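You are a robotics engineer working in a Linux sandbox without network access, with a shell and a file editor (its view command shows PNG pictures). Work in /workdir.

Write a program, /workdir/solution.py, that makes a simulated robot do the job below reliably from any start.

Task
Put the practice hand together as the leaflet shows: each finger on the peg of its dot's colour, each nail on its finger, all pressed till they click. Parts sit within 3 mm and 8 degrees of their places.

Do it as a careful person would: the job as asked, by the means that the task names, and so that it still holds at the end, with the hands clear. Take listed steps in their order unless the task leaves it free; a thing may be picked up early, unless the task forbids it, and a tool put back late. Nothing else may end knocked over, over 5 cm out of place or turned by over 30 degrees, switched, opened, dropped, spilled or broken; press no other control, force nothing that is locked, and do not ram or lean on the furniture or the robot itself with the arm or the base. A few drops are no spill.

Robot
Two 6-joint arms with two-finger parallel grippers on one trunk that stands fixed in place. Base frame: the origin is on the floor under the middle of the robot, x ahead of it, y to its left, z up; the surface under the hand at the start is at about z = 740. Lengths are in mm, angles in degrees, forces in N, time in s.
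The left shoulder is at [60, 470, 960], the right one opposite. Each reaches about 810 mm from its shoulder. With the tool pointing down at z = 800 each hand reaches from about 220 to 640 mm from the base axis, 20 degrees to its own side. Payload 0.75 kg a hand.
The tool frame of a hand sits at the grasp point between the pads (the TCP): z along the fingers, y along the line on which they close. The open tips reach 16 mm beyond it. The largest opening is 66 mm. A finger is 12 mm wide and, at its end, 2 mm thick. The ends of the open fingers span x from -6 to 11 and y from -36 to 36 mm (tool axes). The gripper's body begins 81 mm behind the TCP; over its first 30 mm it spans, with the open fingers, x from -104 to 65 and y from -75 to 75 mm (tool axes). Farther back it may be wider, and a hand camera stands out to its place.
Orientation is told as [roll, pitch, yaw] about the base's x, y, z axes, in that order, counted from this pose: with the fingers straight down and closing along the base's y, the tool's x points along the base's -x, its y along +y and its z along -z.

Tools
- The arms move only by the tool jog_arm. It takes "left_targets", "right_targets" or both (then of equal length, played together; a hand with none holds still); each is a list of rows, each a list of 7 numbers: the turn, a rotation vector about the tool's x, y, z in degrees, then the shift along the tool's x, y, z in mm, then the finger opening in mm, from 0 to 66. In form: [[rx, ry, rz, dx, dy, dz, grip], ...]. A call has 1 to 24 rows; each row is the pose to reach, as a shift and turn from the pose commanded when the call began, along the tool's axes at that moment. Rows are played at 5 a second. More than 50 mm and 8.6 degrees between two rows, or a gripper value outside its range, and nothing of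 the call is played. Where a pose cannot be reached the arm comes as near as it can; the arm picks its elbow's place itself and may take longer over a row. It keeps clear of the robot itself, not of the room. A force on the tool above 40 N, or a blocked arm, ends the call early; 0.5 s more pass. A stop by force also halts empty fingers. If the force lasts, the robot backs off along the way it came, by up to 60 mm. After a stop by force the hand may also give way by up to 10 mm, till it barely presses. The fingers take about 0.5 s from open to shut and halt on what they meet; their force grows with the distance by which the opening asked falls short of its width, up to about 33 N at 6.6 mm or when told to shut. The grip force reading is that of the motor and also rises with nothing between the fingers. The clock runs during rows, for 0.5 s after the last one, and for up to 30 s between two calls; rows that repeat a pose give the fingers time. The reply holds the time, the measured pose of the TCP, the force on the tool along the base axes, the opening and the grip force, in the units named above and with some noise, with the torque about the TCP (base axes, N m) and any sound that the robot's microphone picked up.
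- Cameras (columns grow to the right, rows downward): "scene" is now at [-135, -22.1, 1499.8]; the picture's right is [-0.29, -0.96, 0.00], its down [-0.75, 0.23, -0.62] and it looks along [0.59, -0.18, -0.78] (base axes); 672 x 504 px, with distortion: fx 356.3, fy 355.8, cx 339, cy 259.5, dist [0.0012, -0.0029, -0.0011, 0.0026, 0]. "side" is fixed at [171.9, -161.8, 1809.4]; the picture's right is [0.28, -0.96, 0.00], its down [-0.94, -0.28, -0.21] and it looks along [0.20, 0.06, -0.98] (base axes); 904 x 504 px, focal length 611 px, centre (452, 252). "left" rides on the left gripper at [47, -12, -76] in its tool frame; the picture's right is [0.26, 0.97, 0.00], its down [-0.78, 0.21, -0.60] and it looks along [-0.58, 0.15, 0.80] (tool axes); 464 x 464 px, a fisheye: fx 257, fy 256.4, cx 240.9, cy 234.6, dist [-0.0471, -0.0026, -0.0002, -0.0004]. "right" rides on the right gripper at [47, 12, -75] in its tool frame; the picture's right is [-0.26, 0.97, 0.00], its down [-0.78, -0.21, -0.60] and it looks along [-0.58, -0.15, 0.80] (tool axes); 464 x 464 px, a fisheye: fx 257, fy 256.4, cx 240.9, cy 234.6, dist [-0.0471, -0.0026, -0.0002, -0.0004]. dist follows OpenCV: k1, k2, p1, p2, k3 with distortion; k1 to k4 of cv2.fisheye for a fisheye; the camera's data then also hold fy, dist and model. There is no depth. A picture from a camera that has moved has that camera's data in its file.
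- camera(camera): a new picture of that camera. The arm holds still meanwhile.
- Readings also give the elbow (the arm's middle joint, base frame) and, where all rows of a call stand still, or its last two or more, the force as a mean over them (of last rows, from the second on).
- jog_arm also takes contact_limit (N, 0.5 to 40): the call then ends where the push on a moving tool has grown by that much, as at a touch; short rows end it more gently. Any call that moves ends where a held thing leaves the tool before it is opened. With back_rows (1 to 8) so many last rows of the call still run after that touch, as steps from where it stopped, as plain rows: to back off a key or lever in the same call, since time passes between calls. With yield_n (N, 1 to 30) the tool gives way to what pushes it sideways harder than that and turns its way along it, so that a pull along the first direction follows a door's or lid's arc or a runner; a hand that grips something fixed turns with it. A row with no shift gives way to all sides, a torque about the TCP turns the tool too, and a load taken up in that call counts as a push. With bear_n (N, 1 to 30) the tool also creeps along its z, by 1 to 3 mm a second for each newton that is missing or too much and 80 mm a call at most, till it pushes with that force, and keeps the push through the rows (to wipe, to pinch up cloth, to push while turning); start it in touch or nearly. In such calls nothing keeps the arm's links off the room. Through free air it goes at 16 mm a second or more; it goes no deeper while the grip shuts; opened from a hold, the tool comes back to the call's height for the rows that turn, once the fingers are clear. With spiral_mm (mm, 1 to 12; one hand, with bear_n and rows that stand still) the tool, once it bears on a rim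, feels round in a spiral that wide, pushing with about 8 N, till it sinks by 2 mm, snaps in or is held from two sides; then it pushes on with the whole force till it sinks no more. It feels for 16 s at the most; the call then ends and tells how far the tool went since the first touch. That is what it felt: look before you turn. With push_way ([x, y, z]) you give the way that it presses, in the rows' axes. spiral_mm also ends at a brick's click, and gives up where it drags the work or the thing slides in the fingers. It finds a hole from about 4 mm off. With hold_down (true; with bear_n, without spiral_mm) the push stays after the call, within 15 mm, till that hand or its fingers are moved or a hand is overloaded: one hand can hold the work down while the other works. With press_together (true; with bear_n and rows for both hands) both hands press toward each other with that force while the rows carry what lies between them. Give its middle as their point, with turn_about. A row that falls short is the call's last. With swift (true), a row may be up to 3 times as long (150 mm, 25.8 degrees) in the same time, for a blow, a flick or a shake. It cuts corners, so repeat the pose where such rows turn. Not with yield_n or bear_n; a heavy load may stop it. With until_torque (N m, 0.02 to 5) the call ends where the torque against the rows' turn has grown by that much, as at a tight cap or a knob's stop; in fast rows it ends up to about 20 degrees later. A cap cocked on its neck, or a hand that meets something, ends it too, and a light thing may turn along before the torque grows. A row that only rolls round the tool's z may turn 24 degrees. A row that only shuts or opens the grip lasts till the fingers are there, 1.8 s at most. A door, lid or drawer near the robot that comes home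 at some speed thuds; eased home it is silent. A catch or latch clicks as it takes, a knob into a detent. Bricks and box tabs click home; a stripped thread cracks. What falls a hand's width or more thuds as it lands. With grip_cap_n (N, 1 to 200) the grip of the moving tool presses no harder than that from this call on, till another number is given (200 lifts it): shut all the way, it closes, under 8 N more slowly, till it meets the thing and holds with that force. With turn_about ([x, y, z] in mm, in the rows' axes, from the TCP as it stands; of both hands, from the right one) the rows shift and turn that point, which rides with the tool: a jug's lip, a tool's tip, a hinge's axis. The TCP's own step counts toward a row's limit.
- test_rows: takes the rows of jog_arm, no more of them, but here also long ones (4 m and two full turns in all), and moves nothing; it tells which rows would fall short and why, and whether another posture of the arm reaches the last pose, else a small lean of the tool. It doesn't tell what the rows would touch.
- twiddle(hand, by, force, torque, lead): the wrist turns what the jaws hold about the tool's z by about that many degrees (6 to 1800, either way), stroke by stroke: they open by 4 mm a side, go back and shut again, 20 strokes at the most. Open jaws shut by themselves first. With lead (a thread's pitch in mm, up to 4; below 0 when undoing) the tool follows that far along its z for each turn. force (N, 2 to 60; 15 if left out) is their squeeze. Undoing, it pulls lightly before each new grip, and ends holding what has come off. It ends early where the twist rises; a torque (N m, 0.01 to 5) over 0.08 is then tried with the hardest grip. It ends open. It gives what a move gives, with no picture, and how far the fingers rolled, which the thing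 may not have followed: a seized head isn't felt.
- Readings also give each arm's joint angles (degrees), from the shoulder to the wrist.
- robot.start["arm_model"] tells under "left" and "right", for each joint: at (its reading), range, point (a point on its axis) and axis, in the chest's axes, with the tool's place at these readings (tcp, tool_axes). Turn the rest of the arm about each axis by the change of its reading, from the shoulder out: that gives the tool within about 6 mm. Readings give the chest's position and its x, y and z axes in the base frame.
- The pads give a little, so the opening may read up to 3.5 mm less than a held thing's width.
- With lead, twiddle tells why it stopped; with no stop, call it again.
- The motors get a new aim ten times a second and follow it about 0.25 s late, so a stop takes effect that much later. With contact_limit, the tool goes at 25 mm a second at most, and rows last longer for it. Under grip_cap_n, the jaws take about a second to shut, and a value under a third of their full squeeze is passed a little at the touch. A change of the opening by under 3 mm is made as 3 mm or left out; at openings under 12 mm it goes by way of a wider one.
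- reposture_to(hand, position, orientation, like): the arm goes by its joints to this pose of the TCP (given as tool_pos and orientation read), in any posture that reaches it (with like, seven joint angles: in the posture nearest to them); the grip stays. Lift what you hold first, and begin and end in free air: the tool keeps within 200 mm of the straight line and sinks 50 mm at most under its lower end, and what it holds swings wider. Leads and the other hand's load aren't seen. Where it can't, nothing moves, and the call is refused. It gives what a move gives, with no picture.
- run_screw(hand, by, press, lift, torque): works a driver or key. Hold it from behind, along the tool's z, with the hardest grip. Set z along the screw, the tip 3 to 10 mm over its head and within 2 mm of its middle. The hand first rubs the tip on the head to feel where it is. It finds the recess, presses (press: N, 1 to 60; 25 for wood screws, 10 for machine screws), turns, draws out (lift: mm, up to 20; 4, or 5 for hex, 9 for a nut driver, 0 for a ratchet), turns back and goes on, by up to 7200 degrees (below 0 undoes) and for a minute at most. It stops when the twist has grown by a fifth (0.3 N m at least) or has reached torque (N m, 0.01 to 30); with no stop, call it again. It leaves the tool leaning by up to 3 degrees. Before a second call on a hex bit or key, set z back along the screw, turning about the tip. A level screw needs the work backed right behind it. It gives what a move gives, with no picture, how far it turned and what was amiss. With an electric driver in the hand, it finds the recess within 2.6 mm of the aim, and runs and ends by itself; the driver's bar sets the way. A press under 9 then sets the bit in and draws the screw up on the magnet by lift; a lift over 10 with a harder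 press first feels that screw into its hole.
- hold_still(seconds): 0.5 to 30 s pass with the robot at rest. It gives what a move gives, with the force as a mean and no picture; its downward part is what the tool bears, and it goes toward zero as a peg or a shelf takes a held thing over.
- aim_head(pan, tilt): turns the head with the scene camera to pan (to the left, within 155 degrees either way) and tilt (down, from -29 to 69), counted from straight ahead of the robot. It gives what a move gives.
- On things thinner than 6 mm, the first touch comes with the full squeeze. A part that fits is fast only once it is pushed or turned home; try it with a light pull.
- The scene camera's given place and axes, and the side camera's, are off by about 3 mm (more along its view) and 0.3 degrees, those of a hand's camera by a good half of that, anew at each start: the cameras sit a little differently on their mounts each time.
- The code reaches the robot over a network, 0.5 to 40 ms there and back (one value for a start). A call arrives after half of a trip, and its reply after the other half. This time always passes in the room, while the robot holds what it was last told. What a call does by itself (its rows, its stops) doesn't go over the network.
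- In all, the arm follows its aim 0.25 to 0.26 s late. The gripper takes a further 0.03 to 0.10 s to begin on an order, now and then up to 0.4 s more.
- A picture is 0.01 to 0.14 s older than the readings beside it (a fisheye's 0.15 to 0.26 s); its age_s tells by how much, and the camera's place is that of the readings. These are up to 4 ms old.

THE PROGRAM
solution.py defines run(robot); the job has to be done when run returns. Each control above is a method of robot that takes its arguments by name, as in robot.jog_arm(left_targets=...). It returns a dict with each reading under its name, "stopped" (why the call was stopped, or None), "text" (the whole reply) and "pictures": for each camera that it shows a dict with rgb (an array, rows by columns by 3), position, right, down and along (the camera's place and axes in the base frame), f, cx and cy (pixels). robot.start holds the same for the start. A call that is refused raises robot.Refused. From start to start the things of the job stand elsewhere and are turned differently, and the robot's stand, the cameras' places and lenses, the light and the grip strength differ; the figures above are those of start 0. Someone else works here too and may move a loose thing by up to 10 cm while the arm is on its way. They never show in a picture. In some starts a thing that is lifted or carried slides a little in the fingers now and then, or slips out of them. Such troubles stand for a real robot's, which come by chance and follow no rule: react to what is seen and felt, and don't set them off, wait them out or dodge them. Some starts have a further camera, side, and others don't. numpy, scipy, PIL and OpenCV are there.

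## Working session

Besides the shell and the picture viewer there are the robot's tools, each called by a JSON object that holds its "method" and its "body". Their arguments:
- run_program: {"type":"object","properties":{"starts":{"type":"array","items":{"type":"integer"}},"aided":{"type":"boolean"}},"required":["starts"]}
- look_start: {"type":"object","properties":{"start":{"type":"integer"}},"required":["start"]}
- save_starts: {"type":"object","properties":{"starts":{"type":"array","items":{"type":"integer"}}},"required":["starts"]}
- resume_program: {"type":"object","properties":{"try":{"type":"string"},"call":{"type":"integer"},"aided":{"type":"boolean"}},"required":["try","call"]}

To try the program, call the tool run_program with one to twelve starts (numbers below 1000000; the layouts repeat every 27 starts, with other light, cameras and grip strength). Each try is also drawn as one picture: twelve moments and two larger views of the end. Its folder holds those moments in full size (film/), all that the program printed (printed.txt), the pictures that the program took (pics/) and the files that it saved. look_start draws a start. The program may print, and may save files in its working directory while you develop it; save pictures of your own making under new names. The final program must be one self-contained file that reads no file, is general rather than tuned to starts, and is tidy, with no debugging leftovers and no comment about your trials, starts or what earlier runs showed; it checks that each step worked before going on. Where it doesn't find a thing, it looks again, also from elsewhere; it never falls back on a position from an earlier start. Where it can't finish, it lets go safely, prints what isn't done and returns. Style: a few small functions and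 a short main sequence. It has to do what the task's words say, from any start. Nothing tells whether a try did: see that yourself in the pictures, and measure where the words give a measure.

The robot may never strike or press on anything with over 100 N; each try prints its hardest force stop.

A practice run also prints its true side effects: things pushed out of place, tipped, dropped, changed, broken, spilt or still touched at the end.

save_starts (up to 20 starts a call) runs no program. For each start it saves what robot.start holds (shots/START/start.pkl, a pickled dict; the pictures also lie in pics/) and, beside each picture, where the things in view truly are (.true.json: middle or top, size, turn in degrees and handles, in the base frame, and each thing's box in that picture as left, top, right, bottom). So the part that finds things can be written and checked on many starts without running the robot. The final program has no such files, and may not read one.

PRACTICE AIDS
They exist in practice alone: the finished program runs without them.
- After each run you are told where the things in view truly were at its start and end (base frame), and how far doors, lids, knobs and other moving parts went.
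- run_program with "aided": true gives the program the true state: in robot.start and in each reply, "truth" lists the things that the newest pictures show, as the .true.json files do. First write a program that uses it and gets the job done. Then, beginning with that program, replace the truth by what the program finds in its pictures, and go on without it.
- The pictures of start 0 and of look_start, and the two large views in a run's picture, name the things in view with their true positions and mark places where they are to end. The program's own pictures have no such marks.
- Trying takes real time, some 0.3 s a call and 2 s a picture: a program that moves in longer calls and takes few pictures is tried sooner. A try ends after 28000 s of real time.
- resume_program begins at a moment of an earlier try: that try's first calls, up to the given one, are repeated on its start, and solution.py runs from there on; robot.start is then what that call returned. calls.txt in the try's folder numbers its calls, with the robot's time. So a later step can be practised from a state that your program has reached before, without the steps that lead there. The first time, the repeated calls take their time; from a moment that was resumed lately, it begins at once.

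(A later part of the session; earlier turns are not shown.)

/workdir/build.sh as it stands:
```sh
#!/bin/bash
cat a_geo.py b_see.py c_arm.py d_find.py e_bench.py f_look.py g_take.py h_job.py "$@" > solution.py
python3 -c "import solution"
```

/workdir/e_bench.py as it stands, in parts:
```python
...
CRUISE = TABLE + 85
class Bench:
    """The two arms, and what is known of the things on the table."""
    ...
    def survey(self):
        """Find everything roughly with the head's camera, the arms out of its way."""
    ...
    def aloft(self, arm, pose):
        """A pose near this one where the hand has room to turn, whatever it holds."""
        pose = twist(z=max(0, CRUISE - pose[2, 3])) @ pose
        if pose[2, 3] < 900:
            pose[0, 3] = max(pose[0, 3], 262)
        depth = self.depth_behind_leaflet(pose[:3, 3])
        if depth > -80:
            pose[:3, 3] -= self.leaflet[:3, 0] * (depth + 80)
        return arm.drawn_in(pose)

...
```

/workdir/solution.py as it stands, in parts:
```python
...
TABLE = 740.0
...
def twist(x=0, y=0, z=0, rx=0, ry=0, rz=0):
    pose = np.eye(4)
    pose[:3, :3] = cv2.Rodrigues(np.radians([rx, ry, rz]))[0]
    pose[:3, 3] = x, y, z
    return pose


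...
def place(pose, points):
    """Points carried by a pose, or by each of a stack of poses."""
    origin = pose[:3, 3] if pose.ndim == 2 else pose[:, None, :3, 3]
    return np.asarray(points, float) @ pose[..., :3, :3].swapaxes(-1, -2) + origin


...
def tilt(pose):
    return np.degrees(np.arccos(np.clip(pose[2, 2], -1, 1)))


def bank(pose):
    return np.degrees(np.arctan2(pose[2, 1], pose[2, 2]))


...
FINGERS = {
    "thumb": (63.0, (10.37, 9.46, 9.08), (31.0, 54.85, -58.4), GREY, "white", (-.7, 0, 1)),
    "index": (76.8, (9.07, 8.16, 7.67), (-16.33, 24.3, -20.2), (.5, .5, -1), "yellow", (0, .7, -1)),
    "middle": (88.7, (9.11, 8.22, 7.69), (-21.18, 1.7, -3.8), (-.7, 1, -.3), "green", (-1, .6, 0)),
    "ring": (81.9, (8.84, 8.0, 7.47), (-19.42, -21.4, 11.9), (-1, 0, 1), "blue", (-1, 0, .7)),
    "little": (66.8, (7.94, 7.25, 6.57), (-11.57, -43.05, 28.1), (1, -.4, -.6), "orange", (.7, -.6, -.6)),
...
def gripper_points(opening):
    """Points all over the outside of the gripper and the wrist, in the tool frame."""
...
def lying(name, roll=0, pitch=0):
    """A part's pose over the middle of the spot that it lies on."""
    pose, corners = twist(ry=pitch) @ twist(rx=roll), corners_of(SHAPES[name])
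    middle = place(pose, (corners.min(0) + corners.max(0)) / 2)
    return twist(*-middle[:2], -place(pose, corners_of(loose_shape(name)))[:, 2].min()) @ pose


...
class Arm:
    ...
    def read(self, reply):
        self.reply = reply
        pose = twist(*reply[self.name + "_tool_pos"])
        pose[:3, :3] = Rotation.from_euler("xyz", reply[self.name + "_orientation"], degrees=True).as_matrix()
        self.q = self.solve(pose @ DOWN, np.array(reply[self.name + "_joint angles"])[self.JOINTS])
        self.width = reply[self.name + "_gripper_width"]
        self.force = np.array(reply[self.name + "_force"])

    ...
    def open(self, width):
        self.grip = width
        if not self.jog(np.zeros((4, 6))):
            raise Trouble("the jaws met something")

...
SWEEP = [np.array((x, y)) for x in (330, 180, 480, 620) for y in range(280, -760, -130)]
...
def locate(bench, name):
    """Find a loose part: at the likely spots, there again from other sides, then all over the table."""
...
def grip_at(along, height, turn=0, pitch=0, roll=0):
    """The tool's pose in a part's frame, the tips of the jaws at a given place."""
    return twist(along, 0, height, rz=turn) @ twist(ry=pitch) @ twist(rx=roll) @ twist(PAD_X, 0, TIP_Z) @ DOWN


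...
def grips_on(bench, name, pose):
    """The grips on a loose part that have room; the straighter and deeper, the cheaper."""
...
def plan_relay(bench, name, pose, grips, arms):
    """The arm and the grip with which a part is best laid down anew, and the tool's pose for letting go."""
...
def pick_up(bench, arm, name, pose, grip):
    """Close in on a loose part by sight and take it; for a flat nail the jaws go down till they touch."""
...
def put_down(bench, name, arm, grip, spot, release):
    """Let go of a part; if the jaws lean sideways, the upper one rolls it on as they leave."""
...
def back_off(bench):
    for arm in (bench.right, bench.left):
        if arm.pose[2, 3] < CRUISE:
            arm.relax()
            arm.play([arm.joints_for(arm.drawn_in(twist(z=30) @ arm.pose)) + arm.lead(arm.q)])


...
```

```bash
cd /workdir && python3 - <<'EOF'
import re
s=open('e_bench.py').read()
s=s.replace("""        pose = twist(z=max(0, CRUISE - pose[2, 3])) @ pose
""","""        pose = twist(z=max(0, CRUISE + 90 * (1 + pose[2, 2]) - pose[2, 3])) @ pose
""")
open('e_bench.py','w').write(s)
EOF
cat > z11.py <<'EOF'
def better_lies(name, pose):
    to = 0 if abs(bank(pose)) > 90 else 180
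    return [(-pitch / 10, lying(name, to, pitch)) for pitch in (-58, -66, -74)]
if __name__ == '__main__':
    for name in FINGERS:
        pose = twist(350, -300, TABLE) @ lying(name, 180)
        for along in (-.45 * FINGERS[name][0], -15):
            for pitch in (-45, -41, -30, 30, 41, 45):
                for turn in (0, 180):
                    tool = twist(*place(pose, (along, 0, 7.8))) @ grip_at(0, 0, turn, pitch) @ twist(z=5)
                    c0 = place(tool, gripper_points(30))[:, 2].min() - TABLE
                    out = []
                    for c, lie in better_lies(name, pose):
                        rel = lie @ inv(pose) @ tool
                        out.append((round(180 - tilt(rel)), round(place(rel, gripper_points(25))[:, 2].min())))
                    if out[0][0] < 100: print(name, round(along), pitch, turn, round(c0, 1), out)
def main(robot):
    del SWEEP[2:]
    bench = Bench(robot); bench.survey(); arm = bench.right
    rng = np.random.default_rng(int(robot.start['right_tool_pos'][0] * 10))
    name = list(FINGERS)[rng.integers(5)]
    for k in range(6):
        try:
            pose = locate(bench, name)
            arm, grip, spot, release = plan_relay(bench, name, pose, grips_on(bench, name, pose), (bench.right, bench.left))
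            pick_up(bench, arm, name, pose, grip)
            put_down(bench, name, arm, grip, spot, release)
        except Trouble as t:
            back_off(bench); bench.survey()
            if arm.hold is not None: return
    locate(bench, name)
EOF
./build.sh dev.py z11.py; python3 solution.py
```

```text
thumb -28 -45 180 2.7 [(77, -52), (69, -34), (61, -15)]
thumb -28 -41 180 2.8 [(81, -60), (73, -42), (65, -24)]
thumb -28 -30 180 3.0 [(92, -81), (84, -64), (76, -48)]
thumb -28 30 0 3.0 [(92, -35), (84, -18), (76, -3)]
thumb -28 41 0 2.8 [(81, -15), (73, 1), (65, 14)]
thumb -28 45 0 -0.7 [(77, -7), (69, 7), (61, 21)]
thumb -15 -45 180 2.7 [(77, -41), (69, -22), (61, -2)]
thumb -15 -41 180 2.8 [(81, -48), (73, -30), (65, -11)]
thumb -15 -30 180 3.0 [(92, -70), (84, -51), (76, -35)]
thumb -15 30 0 3.0 [(92, -24), (84, -6), (76, 9)]
thumb -15 41 0 2.8 [(81, -3), (73, 13), (65, 27)]
thumb -15 45 0 -0.7 [(77, 4), (69, 19), (61, 33)]
index -35 -45 180 2.7 [(77, -45), (69, -27), (61, -7)]
index -35 -41 180 2.8 [(81, -53), (73, -35), (65, -17)]
index -35 -30 180 3.0 [(92, -74), (84, -57), (76, -40)]
index -35 30 0 3.0 [(92, -29), (84, -11), (76, 4)]
index -35 41 0 2.8 [(81, -8), (73, 8), (65, 22)]
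index -35 45 0 -0.7 [(77, -1), (69, 14), (61, 28)]
index -15 -45 180 2.7 [(77, -29), (69, -9), (61, 11)]
index -15 -41 180 2.8 [(81, -36), (73, -17), (65, 2)]
index -15 -30 180 3.0 [(92, -58), (84, -39), (76, -21)]
index -15 30 0 3.0 [(92, -12), (84, 7), (76, 23)]
index -15 41 0 2.8 [(81, 9), (73, 26), (65, 40)]
index -15 45 0 -0.7 [(77, 16), (69, 32), (61, 47)]
middle -40 -45 180 2.7 [(77, -40), (69, -21), (61, -1)]
middle -40 -41 180 2.8 [(81, -47), (73, -29), (65, -10)]
middle -40 -30 180 3.0 [(92, -69), (84, -51), (76, -34)]
middle -40 30 0 3.0 [(92, -23), (84, -5), (76, 10)]
middle -40 41 0 2.8 [(81, -2), (73, 14), (65, 28)]
middle -40 45 0 -0.7 [(77, 5), (69, 20), (61, 34)]
middle -15 -45 180 2.7 [(77, -19), (69, 2), (61, 23)]
middle -15 -41 180 2.8 [(81, -26), (73, -6), (65, 14)]
middle -15 -30 180 3.0 [(92, -48), (84, -28), (76, -10)]
middle -15 30 0 3.0 [(92, -2), (84, 17), (76, 34)]
middle -15 41 0 2.8 [(81, 19), (73, 37), (65, 52)]
middle -15 45 0 -0.7 [(77, 26), (69, 43), (61, 58)]
ring -37 -45 180 2.7 [(77, -43), (69, -24), (61, -5)]
ring -37 -41 180 2.8 [(81, -51), (73, -33), (65, -14)]
ring -37 -30 180 3.0 [(92, -72), (84, -54), (76, -37)]
ring -37 30 0 3.0 [(92, -26), (84, -9), (76, 7)]
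ring -37 41 0 2.8 [(81, -6), (73, 11), (65, 24)]
ring -37 45 0 -0.7 [(77, 2), (69, 17), (61, 31)]
ring -15 -45 180 2.7 [(77, -24), (69, -4), (61, 16)]
ring -15 -41 180 2.8 [(81, -32), (73, -13), (65, 7)]
ring -15 -30 180 3.0 [(92, -53), (84, -34), (76, -16)]
ring -15 30 0 3.0 [(92, -8), (84, 11), (76, 28)]
ring -15 41 0 2.8 [(81, 13), (73, 30), (65, 45)]
ring -15 45 0 -0.7 [(77, 20), (69, 37), (61, 52)]
little -30 -45 180 2.7 [(77, -50), (69, -32), (61, -13)]
little -30 -41 180 2.8 [(81, -58), (73, -40), (65, -22)]
little -30 -30 180 3.0 [(92, -79), (84, -62), (76, -45)]
little -30 30 0 3.0 [(92, -33), (84, -16), (76, -1)]
little -30 41 0 2.8 [(81, -13), (73, 3), (65, 16)]
little -30 45 0 -0.7 [(77, -5), (69, 9), (61, 23)]
little -15 -45 180 2.7 [(77, -37), (69, -18), (61, 2)]
little -15 -41 180 2.8 [(81, -45), (73, -26), (65, -7)]
little -15 -30 180 3.0 [(92, -66), (84, -48), (76, -31)]
little -15 30 0 3.0 [(92, -21), (84, -2), (76, 13)]
little -15 41 0 2.8 [(81, 0), (73, 17), (65, 31)]
little -15 45 0 -0.7 [(77, 7), (69, 23), (61, 37)]
```

{"method": "run_program", "body": {"starts": [1003,1002,1001,1005], "aided": true}}

```text
start 1003: the program ran to its end; ended at 375 s after 175 calls; force stops 0; side effects: none; picture: runs/045_start1003/film.png
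truly, at the start (base frame, mm): practice thumb middle [284.0, 144.0, 748.0], turned 180.0 degrees; red false nail middle [282.0, -490.0, 768.0], turned -39.0 degrees; practice index finger middle [477.0, 283.0, 748.0], turned -57.0 degrees; pink false nail middle [295.0, -372.0, 768.0], turned -77.0 degrees; practice middle finger middle [235.0, -100.0, 748.0], turned -153.0 degrees; white false nail middle [285.0, -451.0, 768.0], turned -93.0 degrees; practice ring finger middle [422.0, 98.0, 748.0], turned 115.0 degrees; purple false nail middle [276.0, -530.0, 768.0], turned -109.0 degrees; practice little finger middle [435.0, -21.0, 748.0], turned 99.0 degrees; teal false nail middle [291.0, -410.0, 768.0], turned -125.0 degrees; practice hand base middle [420.0, -200.0, 766.0], turned -90.0 degrees; practice hand leaflet middle [696.0, -95.0, 873.0], turned -100.0 degrees; nail holder middle [291.0, -451.0, 755.0], turned -97.0 degrees
truly, at the end (base frame, mm): practice thumb middle [284.0, 144.0, 748.0], turned 180.0 degrees; red false nail middle [282.0, -490.0, 768.0], turned -39.0 degrees; practice index finger middle [477.0, 283.0, 748.0], turned -57.0 degrees; pink false nail middle [295.0, -372.0, 768.0], turned -77.0 degrees; practice middle finger middle [381.0, -405.0, 748.0], turned 2.0 degrees; white false nail middle [285.0, -451.0, 768.0], turned -93.0 degrees; practice ring finger middle [422.0, 98.0, 748.0], turned 115.0 degrees; purple false nail middle [276.0, -530.0, 768.0], turned -109.0 degrees; practice little finger middle [435.0, -21.0, 748.0], turned 99.0 degrees; teal false nail middle [291.0, -410.0, 768.0], turned -125.0 degrees; nail holder middle [291.0, -451.0, 755.0], turned -97.0 degrees; practice hand base middle [422.0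, -193.0, 766.0], turned -91.0 degrees

start 1002: the program ran to its end; ended at 383 s after 172 calls; force stops 0; side effects: none; picture: runs/045_start1002/film.png
truly, at the start (base frame, mm): practice thumb middle [520.0, -171.0, 748.0], turned -174.0 degrees; red false nail middle [495.0, -725.0, 768.0], turned -27.0 degrees; practice index finger middle [579.0, 145.0, 748.0], turned 145.0 degrees; pink false nail middle [484.0, -607.0, 768.0], turned -65.0 degrees; practice middle finger middle [356.0, 58.0, 748.0], turned -153.0 degrees; white false nail middle [491.0, -687.0, 768.0], turned -81.0 degrees; practice ring finger middle [403.0, -65.0, 748.0], turned 79.0 degrees; purple false nail middle [498.0, -765.0, 768.0], turned -97.0 degrees; practice little finger middle [559.0, -51.0, 748.0], turned 120.0 degrees; teal false nail middle [488.0, -646.0, 768.0], turned -113.0 degrees; practice hand base middle [470.0, -350.0, 766.0], turned -90.0 degrees
truly, at the end (base frame, mm): practice thumb middle [520.0, -171.0, 748.0], turned -174.0 degrees; red false nail middle [495.0, -725.0, 768.0], turned -27.0 degrees; practice index finger middle [579.0, 145.0, 748.0], turned 145.0 degrees; pink false nail middle [484.0, -607.0, 768.0], turned -65.0 degrees; practice middle finger middle [356.0, 58.0, 748.0], turned -153.0 degrees; white false nail middle [491.0, -687.0, 768.0], turned -81.0 degrees; practice ring finger middle [391.0, -643.0, 748.0], turned 169.0 degrees; purple false nail middle [498.0, -765.0, 768.0], turned -97.0 degrees; practice little finger middle [559.0, -51.0, 748.0], turned 120.0 degrees; teal false nail middle [488.0, -646.0, 768.0], turned -113.0 degrees; nail holder middle [496.0, -686.0, 755.0], turned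 -85.0 degrees; practice hand base middle [470.0, -350.0, 766.0], turned -90.0 degrees

start 1001: the program ran to its end; ended at 120 s after 50 calls; force stops 0; side effects: none; picture: runs/045_start1001/film.png
truly, at the start (base frame, mm): practice thumb middle [639.0, 135.0, 748.0], turned 174.0 degrees; red false nail middle [336.0, -493.0, 768.0], turned -66.0 degrees; practice index finger middle [320.0, 290.0, 748.0], turned 127.0 degrees; pink false nail middle [401.0, -394.0, 768.0], turned -104.0 degrees; practice middle finger middle [327.0, 123.0, 748.0], turned 9.0 degrees; white false nail middle [356.0, -460.0, 768.0], turned -120.0 degrees; practice ring finger middle [506.0, 89.0, 748.0], turned -137.0 degrees; purple false nail middle [312.0, -526.0, 768.0], turned -136.0 degrees; practice little finger middle [408.0, 95.0, 748.0], turned -68.0 degrees; teal false nail middle [380.0, -426.0, 768.0], turned -152.0 degrees; practice hand base middle [470.0, -150.0, 766.0], turned -90.0 degrees
truly, at the end (base frame, mm): practice thumb middle [639.0, 135.0, 748.0], turned 174.0 degrees; red false nail middle [336.0, -493.0, 768.0], turned -66.0 degrees; practice index finger middle [320.0, 290.0, 748.0], turned 127.0 degrees; pink false nail middle [401.0, -394.0, 768.0], turned -104.0 degrees; practice middle finger middle [327.0, 123.0, 748.0], turned 9.0 degrees; white false nail middle [356.0, -460.0, 768.0], turned -120.0 degrees; practice ring finger middle [506.0, 89.0, 748.0], turned -137.0 degrees; purple false nail middle [312.0, -526.0, 768.0], turned -136.0 degrees; practice little finger middle [408.0, 95.0, 748.0], turned -68.0 degrees; teal false nail middle [380.0, -426.0, 768.0], turned -152.0 degrees; practice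 hand base middle [470.0, -150.0, 766.0], turned -90.0 degrees; nail holder middle [361.0, -463.0, 755.0], turned -124.0 degrees

start 1005: the program ran to its end; ended at 420 s after 184 calls; force stops 0; side effects: none; picture: runs/045_start1005/film.png
truly, at the start (base frame, mm): practice thumb middle [409.0, 86.0, 748.0], turned -116.0 degrees; red false nail middle [316.0, -627.0, 768.0], turned -50.0 degrees; practice index finger middle [415.0, -93.0, 748.0], turned -70.0 degrees; pink false nail middle [352.0, -513.0, 768.0], turned -88.0 degrees; practice middle finger middle [595.0, -110.0, 748.0], turned -53.0 degrees; white false nail middle [327.0, -589.0, 768.0], turned -104.0 degrees; practice ring finger middle [515.0, -54.0, 748.0], turned -4.0 degrees; purple false nail middle [303.0, -664.0, 768.0], turned -120.0 degrees; practice little finger middle [263.0, -106.0, 748.0], turned -22.0 degrees; teal false nail middle [340.0, -550.0, 768.0], turned -136.0 degrees; practice hand base middle [470.0, -300.0, 766.0], turned -90.0 degrees; nail holder middle [333.0, -590.0, 755.0], turned -108.0 degrees
truly, at the end (base frame, mm): practice thumb middle [409.0, 86.0, 748.0], turned -116.0 degrees; red false nail middle [316.0, -627.0, 768.0], turned -50.0 degrees; practice index finger middle [415.0, -93.0, 748.0], turned -70.0 degrees; pink false nail middle [352.0, -513.0, 768.0], turned -88.0 degrees; practice middle finger middle [595.0, -110.0, 748.0], turned -53.0 degrees; white false nail middle [327.0, -589.0, 768.0], turned -104.0 degrees; practice ring finger middle [330.0, -201.0, 757.0], turned -116.0 degrees; purple false nail middle [303.0, -664.0, 768.0], turned -120.0 degrees; practice little finger middle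 [263.0, -106.0, 748.0], turned -22.0 degrees; teal false nail middle [340.0, -550.0, 768.0], turned -136.0 degrees; practice hand base middle [470.0, -300.0, 766.0], turned -90.0 degrees; nail holder middle [333.0, -590.0, 755.0], turned -108.0 degrees; practice hand leaflet middle [784.0, -293.0, 873.0], turned -96.0 degrees
```

```bash
cd /workdir && for s in 1003 1002 1001 1005; do echo == $s; grep -E "PEEK|   at |TROUBLE|   width|   plan|Error|heard" runs/045_start$s/log.txt | uniq | cut -c1-220; done
```

```text
== 1003
   at [ 254.5 -138.5  739.9    0.     0.   -67.4] [([235.0, -100.0, 748.0], -153.0, 0)]
   plan right cost 2.7 tool [ 253.9 -131.4  755.8    0.    30.   -52.4] open 33.75 release [ 349.1 -241.1  826.7   -0.   -84.   -60. ] lie [ 355.  -251.4  839.2 -180.   -66.   120. ]
   width 17.2 off [-0.02 -0.07  0.1   0.08  0.11 -0.01]
   at [ 316.1 -205.   771.7  180.     0.   127. ] [([340.0, -240.0, 762.0], -147.0, 176)]
   plan right cost 1.1 tool [ 321.5 -212.   773.9    0.    15.   127. ] open 30.0 release [ 349.8 -242.3  828.9  180.   -89.   120. ] lie [ 349.6 -242.1  838.1   -0.   -74.   120. ]
   width 17.2 off [ 0.21  0.38 -0.25  0.11 -0.1  -0.05]
       53 ['open', 'put_down'] [350.5, -236.3, 832.6] F [-0.8, -3.3, 2.0] w 25.2 ['heard: thud']
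   at [ 321.3 -193.5  754.     0.     0.   119.6] [([341.0, -231.0, 762.0], 34.0, 0)]
   plan right cost 2.3 tool [ 323.7 -197.6  767.5    0.    45.   119.6] open 30.0 release [ 360.  -375.   809.7    0.   -77.   -90. ] lie [ 360.  -384.   820.8  180.   -58.    90. ]
   width 17.2 off [-0.22 -0.81 -0.49  0.15 -0.2  -0.17]
   at [ 362.  -343.8  758.3  173.3   -4.    81.4] [([355.0, -386.0, 748.0], 167.0, 176)]
   plan right cost 1.2 tool [ 358.3 -374.4  755.9    0.    30.    81.4] open 30.0 release [ 380.1 -426.7  791.6   -2.5  -80.   -87.7] lie [ 380.  -413.9  819.7    0.   -66.    90. ]
   width 16.0 off [ 0.75 -0.39  0.26  0.01  0.16  0.23]
       97 ['open', 'put_down'] [384.9, -423.5, 794.8] F [-1.5, -2.0, 3.1] w 24.0 ['heard: thud']
   at [ 382.4 -361.3  740.     0.     0.    88.1] [([380.0, -404.0, 748.0], 2.0, 0)]
   plan right cost 1.2 tool [ 381.4 -392.7  755.9    0.    30.    88.1] open 30.0 release [ 380.  -429.6  793.5    0.   -76.   -90. ] lie [ 380.  -436.3  828.1  180.   -74.    90. ]
   width 15.8 off [-0.03  0.65  0.14 -0.05  0.11 -0.2 ]
   at [ 385.  -359.1  759.2  175.    -5.3   87.1] [([381.0, -401.0, 748.0], 172.0, 176)]
   plan right cost 1.2 tool [ 384.2 -389.6  755.9   -0.    30.    87.1] open 30.0 release [ 380.1 -426.8  791.9   -2.2  -78.7  -88. ] lie [ 380.  -413.9  819.7   -0.   -66.    90. ]
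   width 16.0 off [-0.36  0.68 -0.63 -0.14 -0.08 -0.02]
   at [ 384.1 -361.8  740.     0.     0.    87.8] [([381.0, -405.0, 748.0], 2.0, 0)]
== 1002
   at [ 363.   -67.2  740.7    0.     0.  -179.2] [([403.0, -65.0, 748.0], 79.0, 0)]
   plan right cost 1.7 tool [ 369.5  -67.1  756.6    0.    30.  -179.2] open 30.0 release [ 380.  -399.5  820.5    0.   -84.   -90. ] lie [ 380.  -411.4  832.9  180.   -66.    90. ]
   width 16.6 off [-0.46  0.12  0.45  0.11 -0.07 -0.28]
   at [ 377.4 -359.2  775.2  174.1   -6.2   91. ] [([384.0, -392.0, 762.0], -168.0, 176)]
   plan right cost 1.7 tool [ 378.3 -364.8  774.     0.    30.    91. ] open 30.0 release [ 379.9 -585.7  803.5   -7.6  -85.8   97.3] lie [ 380.  -589.2  808.     0.   -58.   -90. ]
   width 16.8 off [ 0.13 -0.55 -0.77 -0.   -0.03 -0.15]
       70 ['open', 'put_down'] [382.5, -579.5, 795.9] F [-1.7, -0.2, 1.3] w 24.6 ['heard: thud']
   at [ 380.9 -619.9  739.8    0.     0.   -91.8] [([389.0, -575.0, 748.0], 166.0, 0)]
   plan right cost 1.7 tool [ 381.1 -613.5  755.7    0.    30.   -91.8] open 30.0 release [ 380.  -600.5  806.5   -0.   -84.    90. ] lie [ 380.  -588.6  818.9  180.   -66.   -90. ]
   width 16.6 off [-0.77 -0.03 -0.04 -0.01  0.11  0.02]
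   at [ 377.2 -641.1  739.8    0.     0.  -104.6] [([394.0, -597.0, 748.0], 154.0, 0)]
   plan right cost 1.7 tool [ 378.9 -634.8  755.8    0.    30.  -104.6] open 30.0 release [ 380.  -620.5  806.5   -0.   -84.    90. ] lie [ 380.  -608.6  818.9  180.   -66.   -90. ]
   width 16.6 off [-1.12 -0.34 -0.3   0.04  0.08 -0.02]
   at [ 406.2 -675.5  748.8   90.     0.   -87.9] [([404.0, -629.0, 749.0], 91.0, 90)]
   plan right cost 1.1 tool [ 398.1 -666.9  758.9   -0.    15.   -87.9] open 30.0 release [ 408.9 -656.8  803.4   67.5  -55.    -3.2] lie [ 412.3 -647.1  815.   180.   -58.   -30. ]
   width 15.8 off [ 0.3   0.24 -0.26 -0.05  0.12 -0.32]
   at [ 429.5 -658.2  760.  -179.1   -6.9  -34.9] [([407.0, -630.0, 748.0], 69.0, 176)]
   plan right cost 1.7 tool [ 425.1 -654.9  758.6   -0.    30.   -34.9] open 30.0 release [ 380.  -645.6  803.7    1.1  -85.1   89. ] lie [ 380.  -649.2  808.     0.   -58.   -90. ]
   width 16.8 off [ 0.14 -0.21  0.66  0.13  0.01 -0.05]
   at [ 384.2 -689.1  739.8    0.     0.   -88.8] [([391.0, -643.0, 748.0], 169.0, 0)]
== 1001
   at [ 614.5  126.7  740.9    0.     0.  -154. ] [([639.0, 135.0, 748.0], 174.0, 0)]
TROUBLE no hand can bring it to a better place call 20
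   at [ 615.   126.9  740.6    0.     0.  -154. ] [([639.0, 135.0, 748.0], 174.0, 0)]
TROUBLE no hand can bring it to a better place call 25
   at [ 614.6  126.6  740.8    0.     0.  -153.9] [([639.0, 135.0, 748.0], 174.0, 0)]
TROUBLE no hand can bring it to a better place call 30
   at [ 614.6  126.8  740.7    0.     0.  -154. ] [([639.0, 135.0, 748.0], 174.0, 0)]
TROUBLE no hand can bring it to a better place call 35
   at [ 614.5  126.8  740.8    0.     0.  -154. ] [([639.0, 135.0, 748.0], 174.0, 0)]
TROUBLE no hand can bring it to a better place call 40
   at [ 614.5  126.9  740.8    0.     0.  -154. ] [([639.0, 135.0, 748.0], 174.0, 0)]
TROUBLE no hand can bring it to a better place call 45
   at [ 614.6  126.7  740.6    0.     0.  -154.1] [([639.0, 135.0, 748.0], 174.0, 0)]
== 1005
   at [508.9 -17.  740.4   0.    0.   98.6] [([515.0, -54.0, 748.0], -4.0, 0)]
   plan left cost 2.4 tool [512.9 -43.2 757.    0.   45.   98.6] open 30.0 release [ 271.2   26.5  788.     0.   -69.  -150. ] lie [267.4  24.3 818.9 180.  -66.   30. ]
   width 16.0 off [-0.87 -0.04  0.24  0.05  0.05 -0.04]
TROUBLE the base is not where it was call 54
   at [ 312.    58.7  762.2 -173.5   -7.8   33.4] [([281.0, 42.0, 748.0], 138.0, 176)]
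   plan left cost 1.2 tool [289.   44.6 757.6   0.   30.   33.4] open 30.0 release [ 291.    26.5  788.9    3.5  -76.2 -153.1] lie [301.4  32.4 813.5  -0.  -66.   30. ]
   width 16.0 off [-0.76 -0.67  0.02  0.22  0.08 -0.02]
   at [348.7  51.7 740.    0.    0.   21.1] [([313.0, 40.0, 748.0], -81.0, 0)]
   plan left cost 1.2 tool [322.3  41.5 755.9   0.   30.   21.1] open 30.0 release [ 288.9   25.1  789.9    0.   -76.  -150. ] lie [282.4  21.4 821.5 180.  -74.   30. ]
   width 16.0 off [-0.2   0.65 -0.2   0.09  0.1  -0.14]
       93 ['open', 'put_down'] [291.7, 31.4, 795.5] F [-1.0, 1.4, -0.4] w 24.0 ['heard: thud']
TROUBLE the base is not where it was call 101
   at [320.   66.1 748.8  90.    0.   30. ] [([291.0, 41.0, 749.0], -149.0, 90)]
   plan left cost 1.2 tool [299.3  45.1 757.    0.   30.   30. ] open 30.0 release [324.1 -50.9 786.9  51.3 -47.3 167.5] lie [ 312.9  -47.7  815.  -180.   -58.   120. ]
   width 15.5 off [ 0.2  -1.04  0.96 -0.19  0.11  0.07]
TROUBLE the base is not where it was call 128
   at [305.8 -21.5 758.9 174.1  -5.5 128. ] [([331.0, -49.0, 748.0], -131.0, 176)]
   plan right cost 1.1 tool [311.4 -27.3 759.8   0.   15.  128. ] open 30.0 release [ 370.5 -263.4  823.5   -7.   -85.5  -53.1] lie [ 370.1 -262.9  831.6   -0.   -74.   120. ]
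   width 16.7 off [ 0.1  -0.31 -0.52 -0.08 -0.17  0.16]
   at [ 342.  -214.1  754.     0.     0.   117.8] [([361.0, -246.0, 762.0], 16.0, 0)]
   plan right cost 1.7 tool [ 345.  -219.9  769.9    0.    30.   117.8] open 30.0 release [ 369.8 -222.2  820.5   -0.   -84.   -60. ] lie [ 375.7 -232.6  832.9  180.   -66.   120. ]
   width 16.7 off [ 0.3   0.27 -0.09 -0.17  0.09 -0.13]
   at None [([330.0, -201.0, 757.0], -116.0, 167)]
   at [ 296.4 -180.9  759.2  169.9    7.7  142.9] [([330.0, -201.0, 757.0], -116.0, 167)]
```

```bash
cd /workdir && grep -E "find_hand|^put_down|^pick_up|   plan|mv put_down|mv travel" runs/045_start1003/log.txt | cut -c1-150 | head -70
```

```text
         mv travel l miss [-1.2 -0.3  0.9] st 417 want [-95.18 -26.31  23.87] short [ 0.12  0.24 -0.08  0.06 -0.08  0.11] trim [0. 0. 0. 0. 0. 0.] sla
         mv travel r miss [-0.44  0.26  2.4 ] st 417 want [-108.73  -26.03   28.22] short [ 0.01  0.44  0.01  0.05 -0.    0.1 ] trim [0. 0. 0. 0. 0. 0
         mv travel r miss [-1.2   1.05  0.3 ] st 402 want [97.05 24.7   4.04] short [-0.16  0.04 -0.   -0.16 -0.08 -0.19] trim [0. 0. 0. 0. 0. 0.] sla
         mv travel r miss [ 0.55  0.99 -0.29] st 388 want [-5.97  4.5   2.56] short [-0.09 -0.15  0.17  0.04  0.04 -0.05] trim [0. 0. 0. 0. 0. 0.] sla
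         mv travel r miss [-0.33 -1.18 -0.27] st 443 want [ 11.19   8.28 -14.37] short [ 0.13  0.01 -0.09 -0.11 -0.13  0.54] trim [0. 0. 0. 0. 0. 0.] 
         mv travel r miss [ 0.57 -0.27  0.28] st 428 want [-7.42 -2.04  4.5 ] short [ 0.11  0.03  0.02 -0.06  0.    0.16] trim [0. 0. 0. 0. 0. 0.] sla
         mv travel r miss [0.76 0.59 1.13] st 369 want [ 17.77 -14.14  14.88] short [-0.09  0.05  0.2   0.29 -0.16 -0.53] trim [0. 0. 0. 0. 0. 0.] sla
   plan right cost 2.7 tool [ 253.9 -131.4  755.8    0.    30.   -52.4] open 33.75 release [ 349.1 -241.1  826.7   -0.   -84.   -60. ] lie [ 355.  -25
pick_up middle right call 18 clock 31.7 real 31
         mv travel r miss [0.25 1.43 1.91] st 361 want [-13.44  13.65   1.98] short [-0.1   0.31 -0.08 -0.3   0.16  0.07] trim [0. 0. 0. 0. 0. 0.] sla
put_down middle right call 27 clock 50.0 real 47
         mv travel r miss [ 0.72 -0.16  0.73] st 452 want [ 18.92  18.8  -22.34] short [ 0.02  0.1  -0.17  0.29  0.06  0.61] trim [ 0.02 -0.    0.01 -
         mv put_down r miss [-0.86 -0.31 -0.11] st 458 want [ 0.05  0.65 -0.41] short [-0.14 -0.04 -0.25  0.1  -0.05 -0.05] trim [ 0.02  0.01 -0.06 -0
         mv put_down r miss [-0.02 -0.   -0.1 ] st 458 want [ 0.  0. -0.] short [ 0.02 -0.05  0.09 -0.06 -0.06  0.01] trim [ 0.02  0.01 -0.06 -0.1  -0
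         mv put_down r miss [-0.39 -1.8   0.44] st 474 want [ 3.08  1.45 -4.75] short [ 0.05 -0.02 -0.32  0.1  -0.21 -0.22] trim [ 0.03  0.   -0.13 -0
         mv travel r miss [0.42 0.59 0.68] st 303 want [-32.81 -53.67  42.53] short [-0.29 -0.11  0.32  0.43 -0.37 -0.62] trim [ 0.03  0.   -0.13 -0.0
         mv travel r miss [1.22 0.19 1.12] st 343 want [-1.18 12.54 -8.63] short [ 0.15  0.13  0.1  -0.13  0.01  0.07] trim [ 0.03  0.   -0.13 -0.08 -
   [11] find_hand base 0.97 n395 [-0.01  1.22  0.22 -0.36  0.02  0.09]
   [11] find_hand base 0.98 n395 [-0.01 -0.01 -0.1  -0.28  0.04 -0.01]
   plan right cost 1.1 tool [ 321.5 -212.   773.9    0.    15.   127. ] open 30.0 release [ 349.8 -242.3  828.9  180.   -89.   120. ] lie [ 349.6 -242
pick_up middle right call 40 clock 80.9 real 81
         mv travel r miss [-0.9   0.73  0.23] st 384 want [20.15  8.2  -9.62] short [-0.14 -0.05  0.16 -0.15 -0.26 -0.09] trim [ 0.03  0.   -0.13 -0.0
put_down middle right call 48 clock 95.3 real 94
         mv travel r miss [-0.18 -0.56  0.32] st 457 want [ 12.03  25.97 -19.82] short [-0.04  0.28 -0.37 -0.02  0.28  0.1 ] trim [ 0.01 -0.13 -0.01 -
         mv put_down r miss [-0.22 -0.58  0.78] st 464 want [-0.05  0.81 -0.48] short [-0.02  0.19 -0.32  0.07  0.06  0.27] trim [ 0.01 -0.13 -0.02 -0
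         mv put_down r miss [0.12 0.51 0.49] st 463 want [ 0. -0.  0.] short [-0.01  0.02  0.1   0.03 -0.07 -0.04] trim [ 0.01 -0.13 -0.02 -0.06 -0.16
         mv put_down r miss [-0.26 -1.42  1.06] st 480 want [ 3.06  2.02 -5.06] short [ 0.04  0.16 -0.42  0.08 -0.09 -0.23] trim [ 0.02 -0.1  -0.1  -0
         mv travel r miss [ 1.32 -0.41 -0.12] st 303 want [-32.66 -57.34  44.37] short [-0.09 -0.06  0.05  0.55  0.16 -0.52] trim [ 0.02 -0.1  -0.1  -
         mv travel r miss [3.34 4.05 1.36] st 349 want [  0.09  13.36 -10.14] short [-0.17 -0.21  0.71 -0.13  0.1  -0.03] trim [ 0.02 -0.1  -0.1  -0.0
   [15] find_hand base 0.98 n401 [ 0.09  0.18  0.06 -0.06  0.08 -0.  ]
   [15] find_hand base 0.98 n401 [-0.01 -0.02 -0.07 -0.25  0.09 -0.02]
   plan right cost 2.3 tool [ 323.7 -197.6  767.5    0.    45.   119.6] open 30.0 release [ 360.  -375.   809.7    0.   -77.   -90. ] lie [ 360.  -384
pick_up middle right call 60 clock 126.7 real 127
         mv travel r miss [-0.62 -0.36  0.78] st 460 want [ 31.81  26.8  -27.67] short [-0.06  0.37 -0.44  0.03  0.3  -0.21] trim [ 0.02 -0.1  -0.1  -
put_down middle right call 69 clock 143.3 real 141
         mv travel r miss [0.27 0.16 0.22] st 425 want [-19.85   2.75   4.74] short [ 0.06 -0.11  0.22 -0.04 -0.22 -0.  ] trim [ 0.01 -0.16 -0.14  0. 
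         mv put_down r miss [0.77 0.03 0.36] st 430 want [ 0.08  0.79 -0.38] short [ 0.09  0.12  0.07  0.01  0.07 -0.05] trim [ 0.01 -0.17 -0.15 -0.  
         mv put_down r miss [0.  0.1 0.1] st 431 want [ 0. -0. -0.] short [-0.01  0.    0.02 -0.01 -0.03  0.05] trim [ 0.01 -0.17 -0.15 -0.   -0.04 -0
         mv put_down r miss [1.15 0.05 2.12] st 449 want [ 2.75  1.03 -5.1 ] short [ 0.11 -0.03  0.32  0.21 -0.56  0.36] trim [ 0.03 -0.17 -0.09  0.04
         mv travel r miss [ 0.4  -0.51  1.45] st 249 want [-33.44 -59.01  47.41] short [ 0.12  0.5  -0.14  0.04  0.08  0.24] trim [ 0.03 -0.17 -0.09  
         mv travel r miss [2.7  0.41 1.08] st 286 want [-3.12 14.75 -7.97] short [ 0.12 -0.01  0.33 -0.22  0.05  0.43] trim [ 0.03 -0.17 -0.09  0.04 -
   [19] find_hand base 0.91 n220 [-1.37  1.69 -0.28 -0.12  0.03 -0.03]
   [19] find_hand base 0.92 n220 [ 0.24  0.54 -0.35 -0.21  0.04 -0.07]
   plan right cost 1.2 tool [ 358.3 -374.4  755.9    0.    30.    81.4] open 30.0 release [ 380.1 -426.7  791.6   -2.5  -80.   -87.7] lie [ 380.  -413
pick_up middle right call 81 clock 174.2 real 172
         mv travel r miss [-0.85 -1.86  0.08] st 384 want [ 24.61  22.67 -21.93] short [ 0.18  0.25 -0.45  0.09  0.26 -0.17] trim [ 0.03 -0.17 -0.09  
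put_down middle right call 90 clock 190.7 real 187
         mv travel r miss [-0.22 -0.06  1.69] st 416 want [  4.73  17.39 -11.68] short [ 0.06  0.17  0.04 -0.11 -0.29  0.11] trim [ 0.06 -0.2  -0.13  
         mv put_down r miss [-0.89 -0.68  0.77] st 423 want [ 0.01  0.66 -0.39] short [ 0.03  0.32 -0.39 -0.07  0.2   0.19] trim [ 0.06 -0.39 -0.06  0
         mv put_down r miss [-0.05 -0.    0.  ] st 422 want [-0.01  0.01 -0.03] short [-0.   -0.01 -0.   -0.   -0.01  0.02] trim [ 0.06 -0.39 -0.06  0
         mv put_down r miss [ -2.24 -18.12   2.63] st 438 want [ 3.22  0.68 -4.29] short [ 2.66 -0.02 -0.88  0.09 -0.78  0.6 ] trim [ 0.16 -0.39 -0.16
         mv travel r miss [1.91 0.8  2.37] st 261 want [-31.95 -59.56  40.54] short [ 0.02  0.44  0.13 -0.26  0.04  0.02] trim [ 0.16 -0.39 -0.16  0.1
         mv travel r miss [5.13 1.37 3.  ] st 309 want [  0.55  15.64 -10.04] short [-0.11  0.2   0.55 -0.09  0.14  0.19] trim [ 0.16 -0.39 -0.16  0.1
   [23] find_hand base 0.97 n162 [-2.62 -0.41  0.13 -0.08 -0.02 -0.52]
   [23] find_hand base 0.96 n162 [ 0.11  0.3  -0.11 -0.18 -0.   -0.01]
   plan right cost 1.2 tool [ 381.4 -392.7  755.9    0.    30.    88.1] open 30.0 release [ 380.  -429.6  793.5    0.   -76.   -90. ] lie [ 380.  -436
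pick_up middle right call 104 clock 225.2 real 226
         mv travel r miss [ 1.5  -0.08  1.69] st 382 want [ 25.54  19.32 -16.34] short [ 0.11  0.25  0.08  0.07 -0.02 -0.03] trim [ 0.16 -0.39 -0.16  
put_down middle right call 115 clock 245.8 real 243
         mv travel r miss [-1.78 -1.01 -0.4 ] st 408 want [ 7.55 14.61 -9.2 ] short [-0.01  0.03 -0.37 -0.09  0.08 -0.06] trim [ 0.14 -0.21 -0.13  0.1
         mv put_down r miss [ 0.18  1.21 -0.06] st 414 want [ 0.01  0.69 -0.13] short [-0.09 -0.19  0.38 -0.18 -0.3   0.23] trim [ 0.14 -0.24 -0.08  0
         mv put_down r miss [ 0.11  0.1  -0.01] st 416 want [-0. -0. -0.] short [-0.    0.02  0.   -0.    0.03 -0.18] trim [ 0.14 -0.24 -0.08  0.14 -0
         mv put_down r miss [-1.13  0.43 -0.19] st 431 want [ 3.22  0.4  -4.04] short [-0.14 -0.23  0.08 -0.11 -0.31 -0.27] trim [ 0.11 -0.28 -0.07  0
         mv travel r miss [1.08 0.82 2.32] st 261 want [-34.41 -56.8   39.62] short [-0.36  0.39  0.17  0.3  -0.24 -0.73] trim [ 0.11 -0.28 -0.07  0.1
         mv travel r miss [3.66 1.6  2.61] st 351 want [ 24.53  15.86 -19.63] short [ 0.13  0.19  0.36 -0.12  0.29  0.34] trim [ 0.11 -0.28 -0.07  0.1
         mv travel r miss [3.55 1.47 2.81] st 417 want [ -4.19  10.71 -15.75] short [0.02 0.12 0.44 0.02 0.18 0.12] trim [ 0.11 -0.28 -0.07  0.12 -0.2
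         mv travel r miss [-1.04  0.88  2.78] st 369 want [29.41 -7.61 12.46] short [-0.08  0.59 -0.21 -0.29  0.11 -0.08] trim [ 0.11 -0.28 -0.07  0.1
         mv travel r miss [3.07 2.89 4.07] st 502 want [ -5.43  22.99 -37.22] short [0.03 0.13 0.61 0.06 0.11 0.07] trim [ 0.11 -0.28 -0.07  0.12 -0.2
         mv travel r miss [1.39 2.7  3.66] st 585 want [  7.42  20.47 -37.25] short [ 0.03  0.01  0.67 -0.16  0.04 -0.26] trim [ 0.11 -0.28 -0.07  0.1
         mv travel r miss [-0.64  3.46  0.13] st 581 want [11.99 -1.54  3.67] short [-0.14 -0.49  0.96 -0.11 -0.06 -0.07] trim [ 0.11 -0.28 -0.07  0.1
```

View /workdir/runs/045_start1003/film.png

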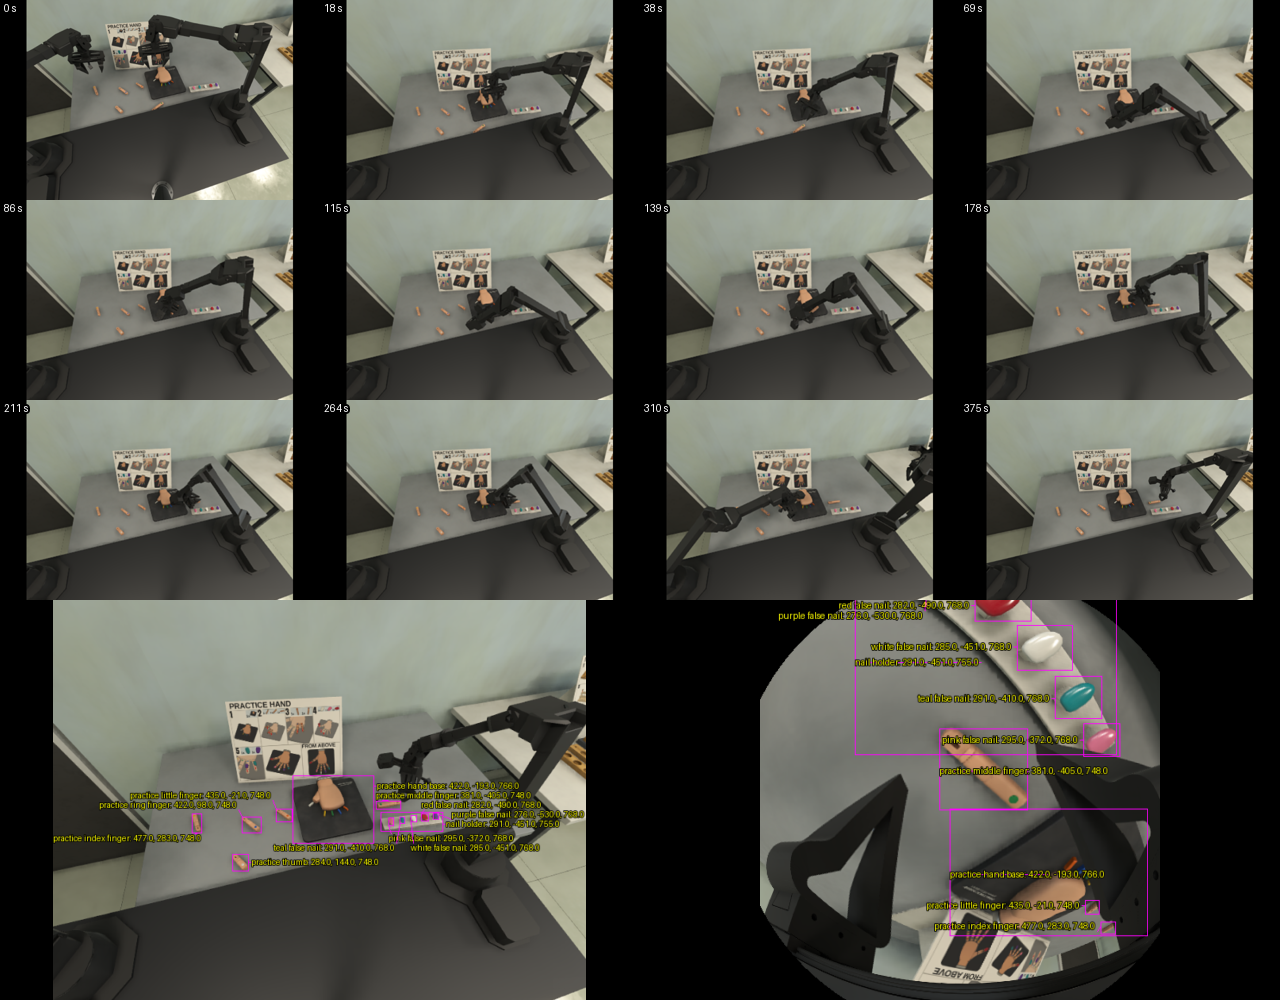

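```bash
cd /workdir && cat v7.py v8.py v10.py
```

```text
from v5 import *
import re
View.fit = S._fit; S.rectangle = S._rect
class Fk(Fake): start = None
def bench_at(run, part, L):
    d, arms, calls, clicks = pickle.load(open(f'{run}/state_{part}.pkl', 'rb'))
    b = Bench.__new__(Bench); b.__dict__.update(d); b.random, b.attempt, b.last_seen = np.random.default_rng(0), 0, {}
    for n, s in arms.items():
        A = Arm.__new__(Arm); A.__dict__.update(s); A.hold = None; setattr(b, n, A)
    e = next(e for e in L if e['tag'] == 'survey' and set(e['mounted']) == set(b.mounted))
    v = view_of(e); b.park = lambda a: None
    class K:
        call = staticmethod(lambda *a, **k: None); picture = staticmethod(lambda c: v)
    b.link = K; b.survey(); S.STATE['bench'] = b
    return b
S.log = lambda *a: None
if __name__ == '__main__':
  for run in sorted(glob.glob('runs/031_*') + glob.glob('runs/029_*')):
    L = pickle.load(open(run + '/log.pkl', 'rb')); txt = open(run + '/log.txt').read(); out = []
    for part in FINGERS:
        m = re.search(r'locate_finger %s .*?   at \[(.*?)\]' % part, txt, re.S)
        try: b = bench_at(run, part, L)
        except (StopIteration, FileNotFoundError): continue
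        pose = twist(*map(float, m.group(1).split())); t0 = time.time()
        if is_ready(b, part, pose): out.append('ready'); continue
        try:
            arm, g, spot, rel = plan_relay(b, part, pose, grips_on(b, part, pose), (b.right, b.left))
            out.append('%s c%.1f t%.0f z%.0f %.0fs' % (arm.name[0], g.cost, tilt(rel @ DOWN), spot[2, 3], time.time() - t0))
        except Trouble: out.append('NONE %.0fs' % (time.time() - t0))
    print(run[5:], out, flush=True)
from v7 import *
run='runs/031_start1004'; L = pickle.load(open(run + '/log.pkl', 'rb')); b=bench_at(run,'thumb',L)
for name,ks in (('purple',(0,1,3,5)),('ring',(0,3,5))):
  for k in ks:
    for x,y in ((300,-480),(240,-100),(215,-100),(190,-100),(520,-480)):
        out=[]
        for turn in (0,45,90,135,180,225,270,315):
            pose=twist(x,y,TABLE,rz=turn)@rests(name)[k]; t0=time.time()
            if is_ready(b,name,pose): out.append('ready'); continue
            b.loose=[]
            try:
                arm,g,spot,rel=plan_relay(b,name,pose,grips_on(b,name,pose),(b.right,b.left))
                out.append('%s%.0f>%.0f(%.0fs)'%(arm.name[0],g.cost,bank(rel@inv(g.shut)),time.time()-t0))
            except Trouble: out.append('NONE(%.0fs)'%(time.time()-t0))
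        print(name,round(bank(pose)),x,y,' '.join(out).replace('(0s)','').replace('(1s)',''),flush=True)
import pickle,glob,re,sys,numpy as np
from solution import *
def view_of(e):
    v=View.__new__(View); v.__dict__.update(e['view']); v.image=v.image.astype(np.float32)
    v.hiding=moved(jaw_shape(e['tool'][2]),e['tool'][1]) if e['tool'] else []
    return v
def bench_for(d,L,upto):
    b=Bench.__new__(Bench); b.mounted={}; b.rack=None; b.last_seen={}; b.leaflet=None; b.loose=[]
    for e in L[:upto+1]:
        for who,n,g,p,s in e['fits']:
            if n=='base' and s>.6: b.base=p
            if who=='find_holder' and s>.6: b.holder=p
    return b
cases=[]
for d in sorted(glob.glob('runs/039_*')+glob.glob('runs/040_*')):
    L=pickle.load(open(d+'/log.pkl','rb')); txt=open(d+'/log.txt').read()
    name=re.search(r'RESULT (\w+)',txt).group(1)
    for i,e in enumerate(L):
        for who,n,g,p,s in e['fits']:
            if who=='examine': cases.append((d,L,i-1,name,p,True)); cases.append((d,L,i,name,p,True))
extra={'runs/039_start1000':(94,'white',twist(399,-80,748,rz=60)@twist(rx=90)),'runs/039_start1004':(29,'purple',twist(222,-362,744,rx=180)),'runs/039_start1006':(59,'red',twist(385,-338,744,rx=180))}
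for d,(i,n,p) in extra.items(): cases.append((d,pickle.load(open(d+'/log.pkl','rb')),i,n,p,False))
res=[]
if __name__=='__main__':
  for d,L,i,name,p,known in cases:
    b=bench_for(d,L,i); b.last_seen={name:0}; v=view_of(L[i]); mid=middle_of(name,p)
    sp=b.spots_like(name,v); ds=[norm(s[:2,3]-mid) for s in sp]
    line=f'{d[5:]} {i} {name} bank {bank(p):.0f} n{len(sp)} '
    if ds and min(ds)<15:
        s=sp[int(np.argmin(ds))]
        fits=sorted((weigh(v,name,r,s@twist(rz=t)) for r in rests(name) for t in (0,180)),key=first)[::-1]
        line+=f'rank {np.argmin(ds)} d {min(ds):.0f} '+str([(round(f[0]),round(bank(f[2]@f[1])),round(norm(untwist(inv(p)@f[2]@f[1])[3:]))) for f in fits[:3]])
    else: line+='NO SPOT'
    if 'NO' in line or not known: print(line)
    else: res.append((name,len(sp),np.argmin(ds),fits[0][0],fits[0][0]-fits[1][0] if norm(untwist(inv(p)@fits[0][2]@fits[0][1])[3:])<12 else -1))
  r=np.array([x[1:] for x in res]); w=np.array([x[0]=='white' for x in res])
  print('white n',r[w,0].mean(),'rank',r[w,1].mean(),r[w,1].max(),'other n',r[~w,0].mean(),'wrong',(r[w,3]<0).sum(),(r[~w,3]<0).sum(),'close',(r[:,3]<5).sum(),'score',r[:,2].mean(),np.sort(r[:,2])[:6].round())
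```

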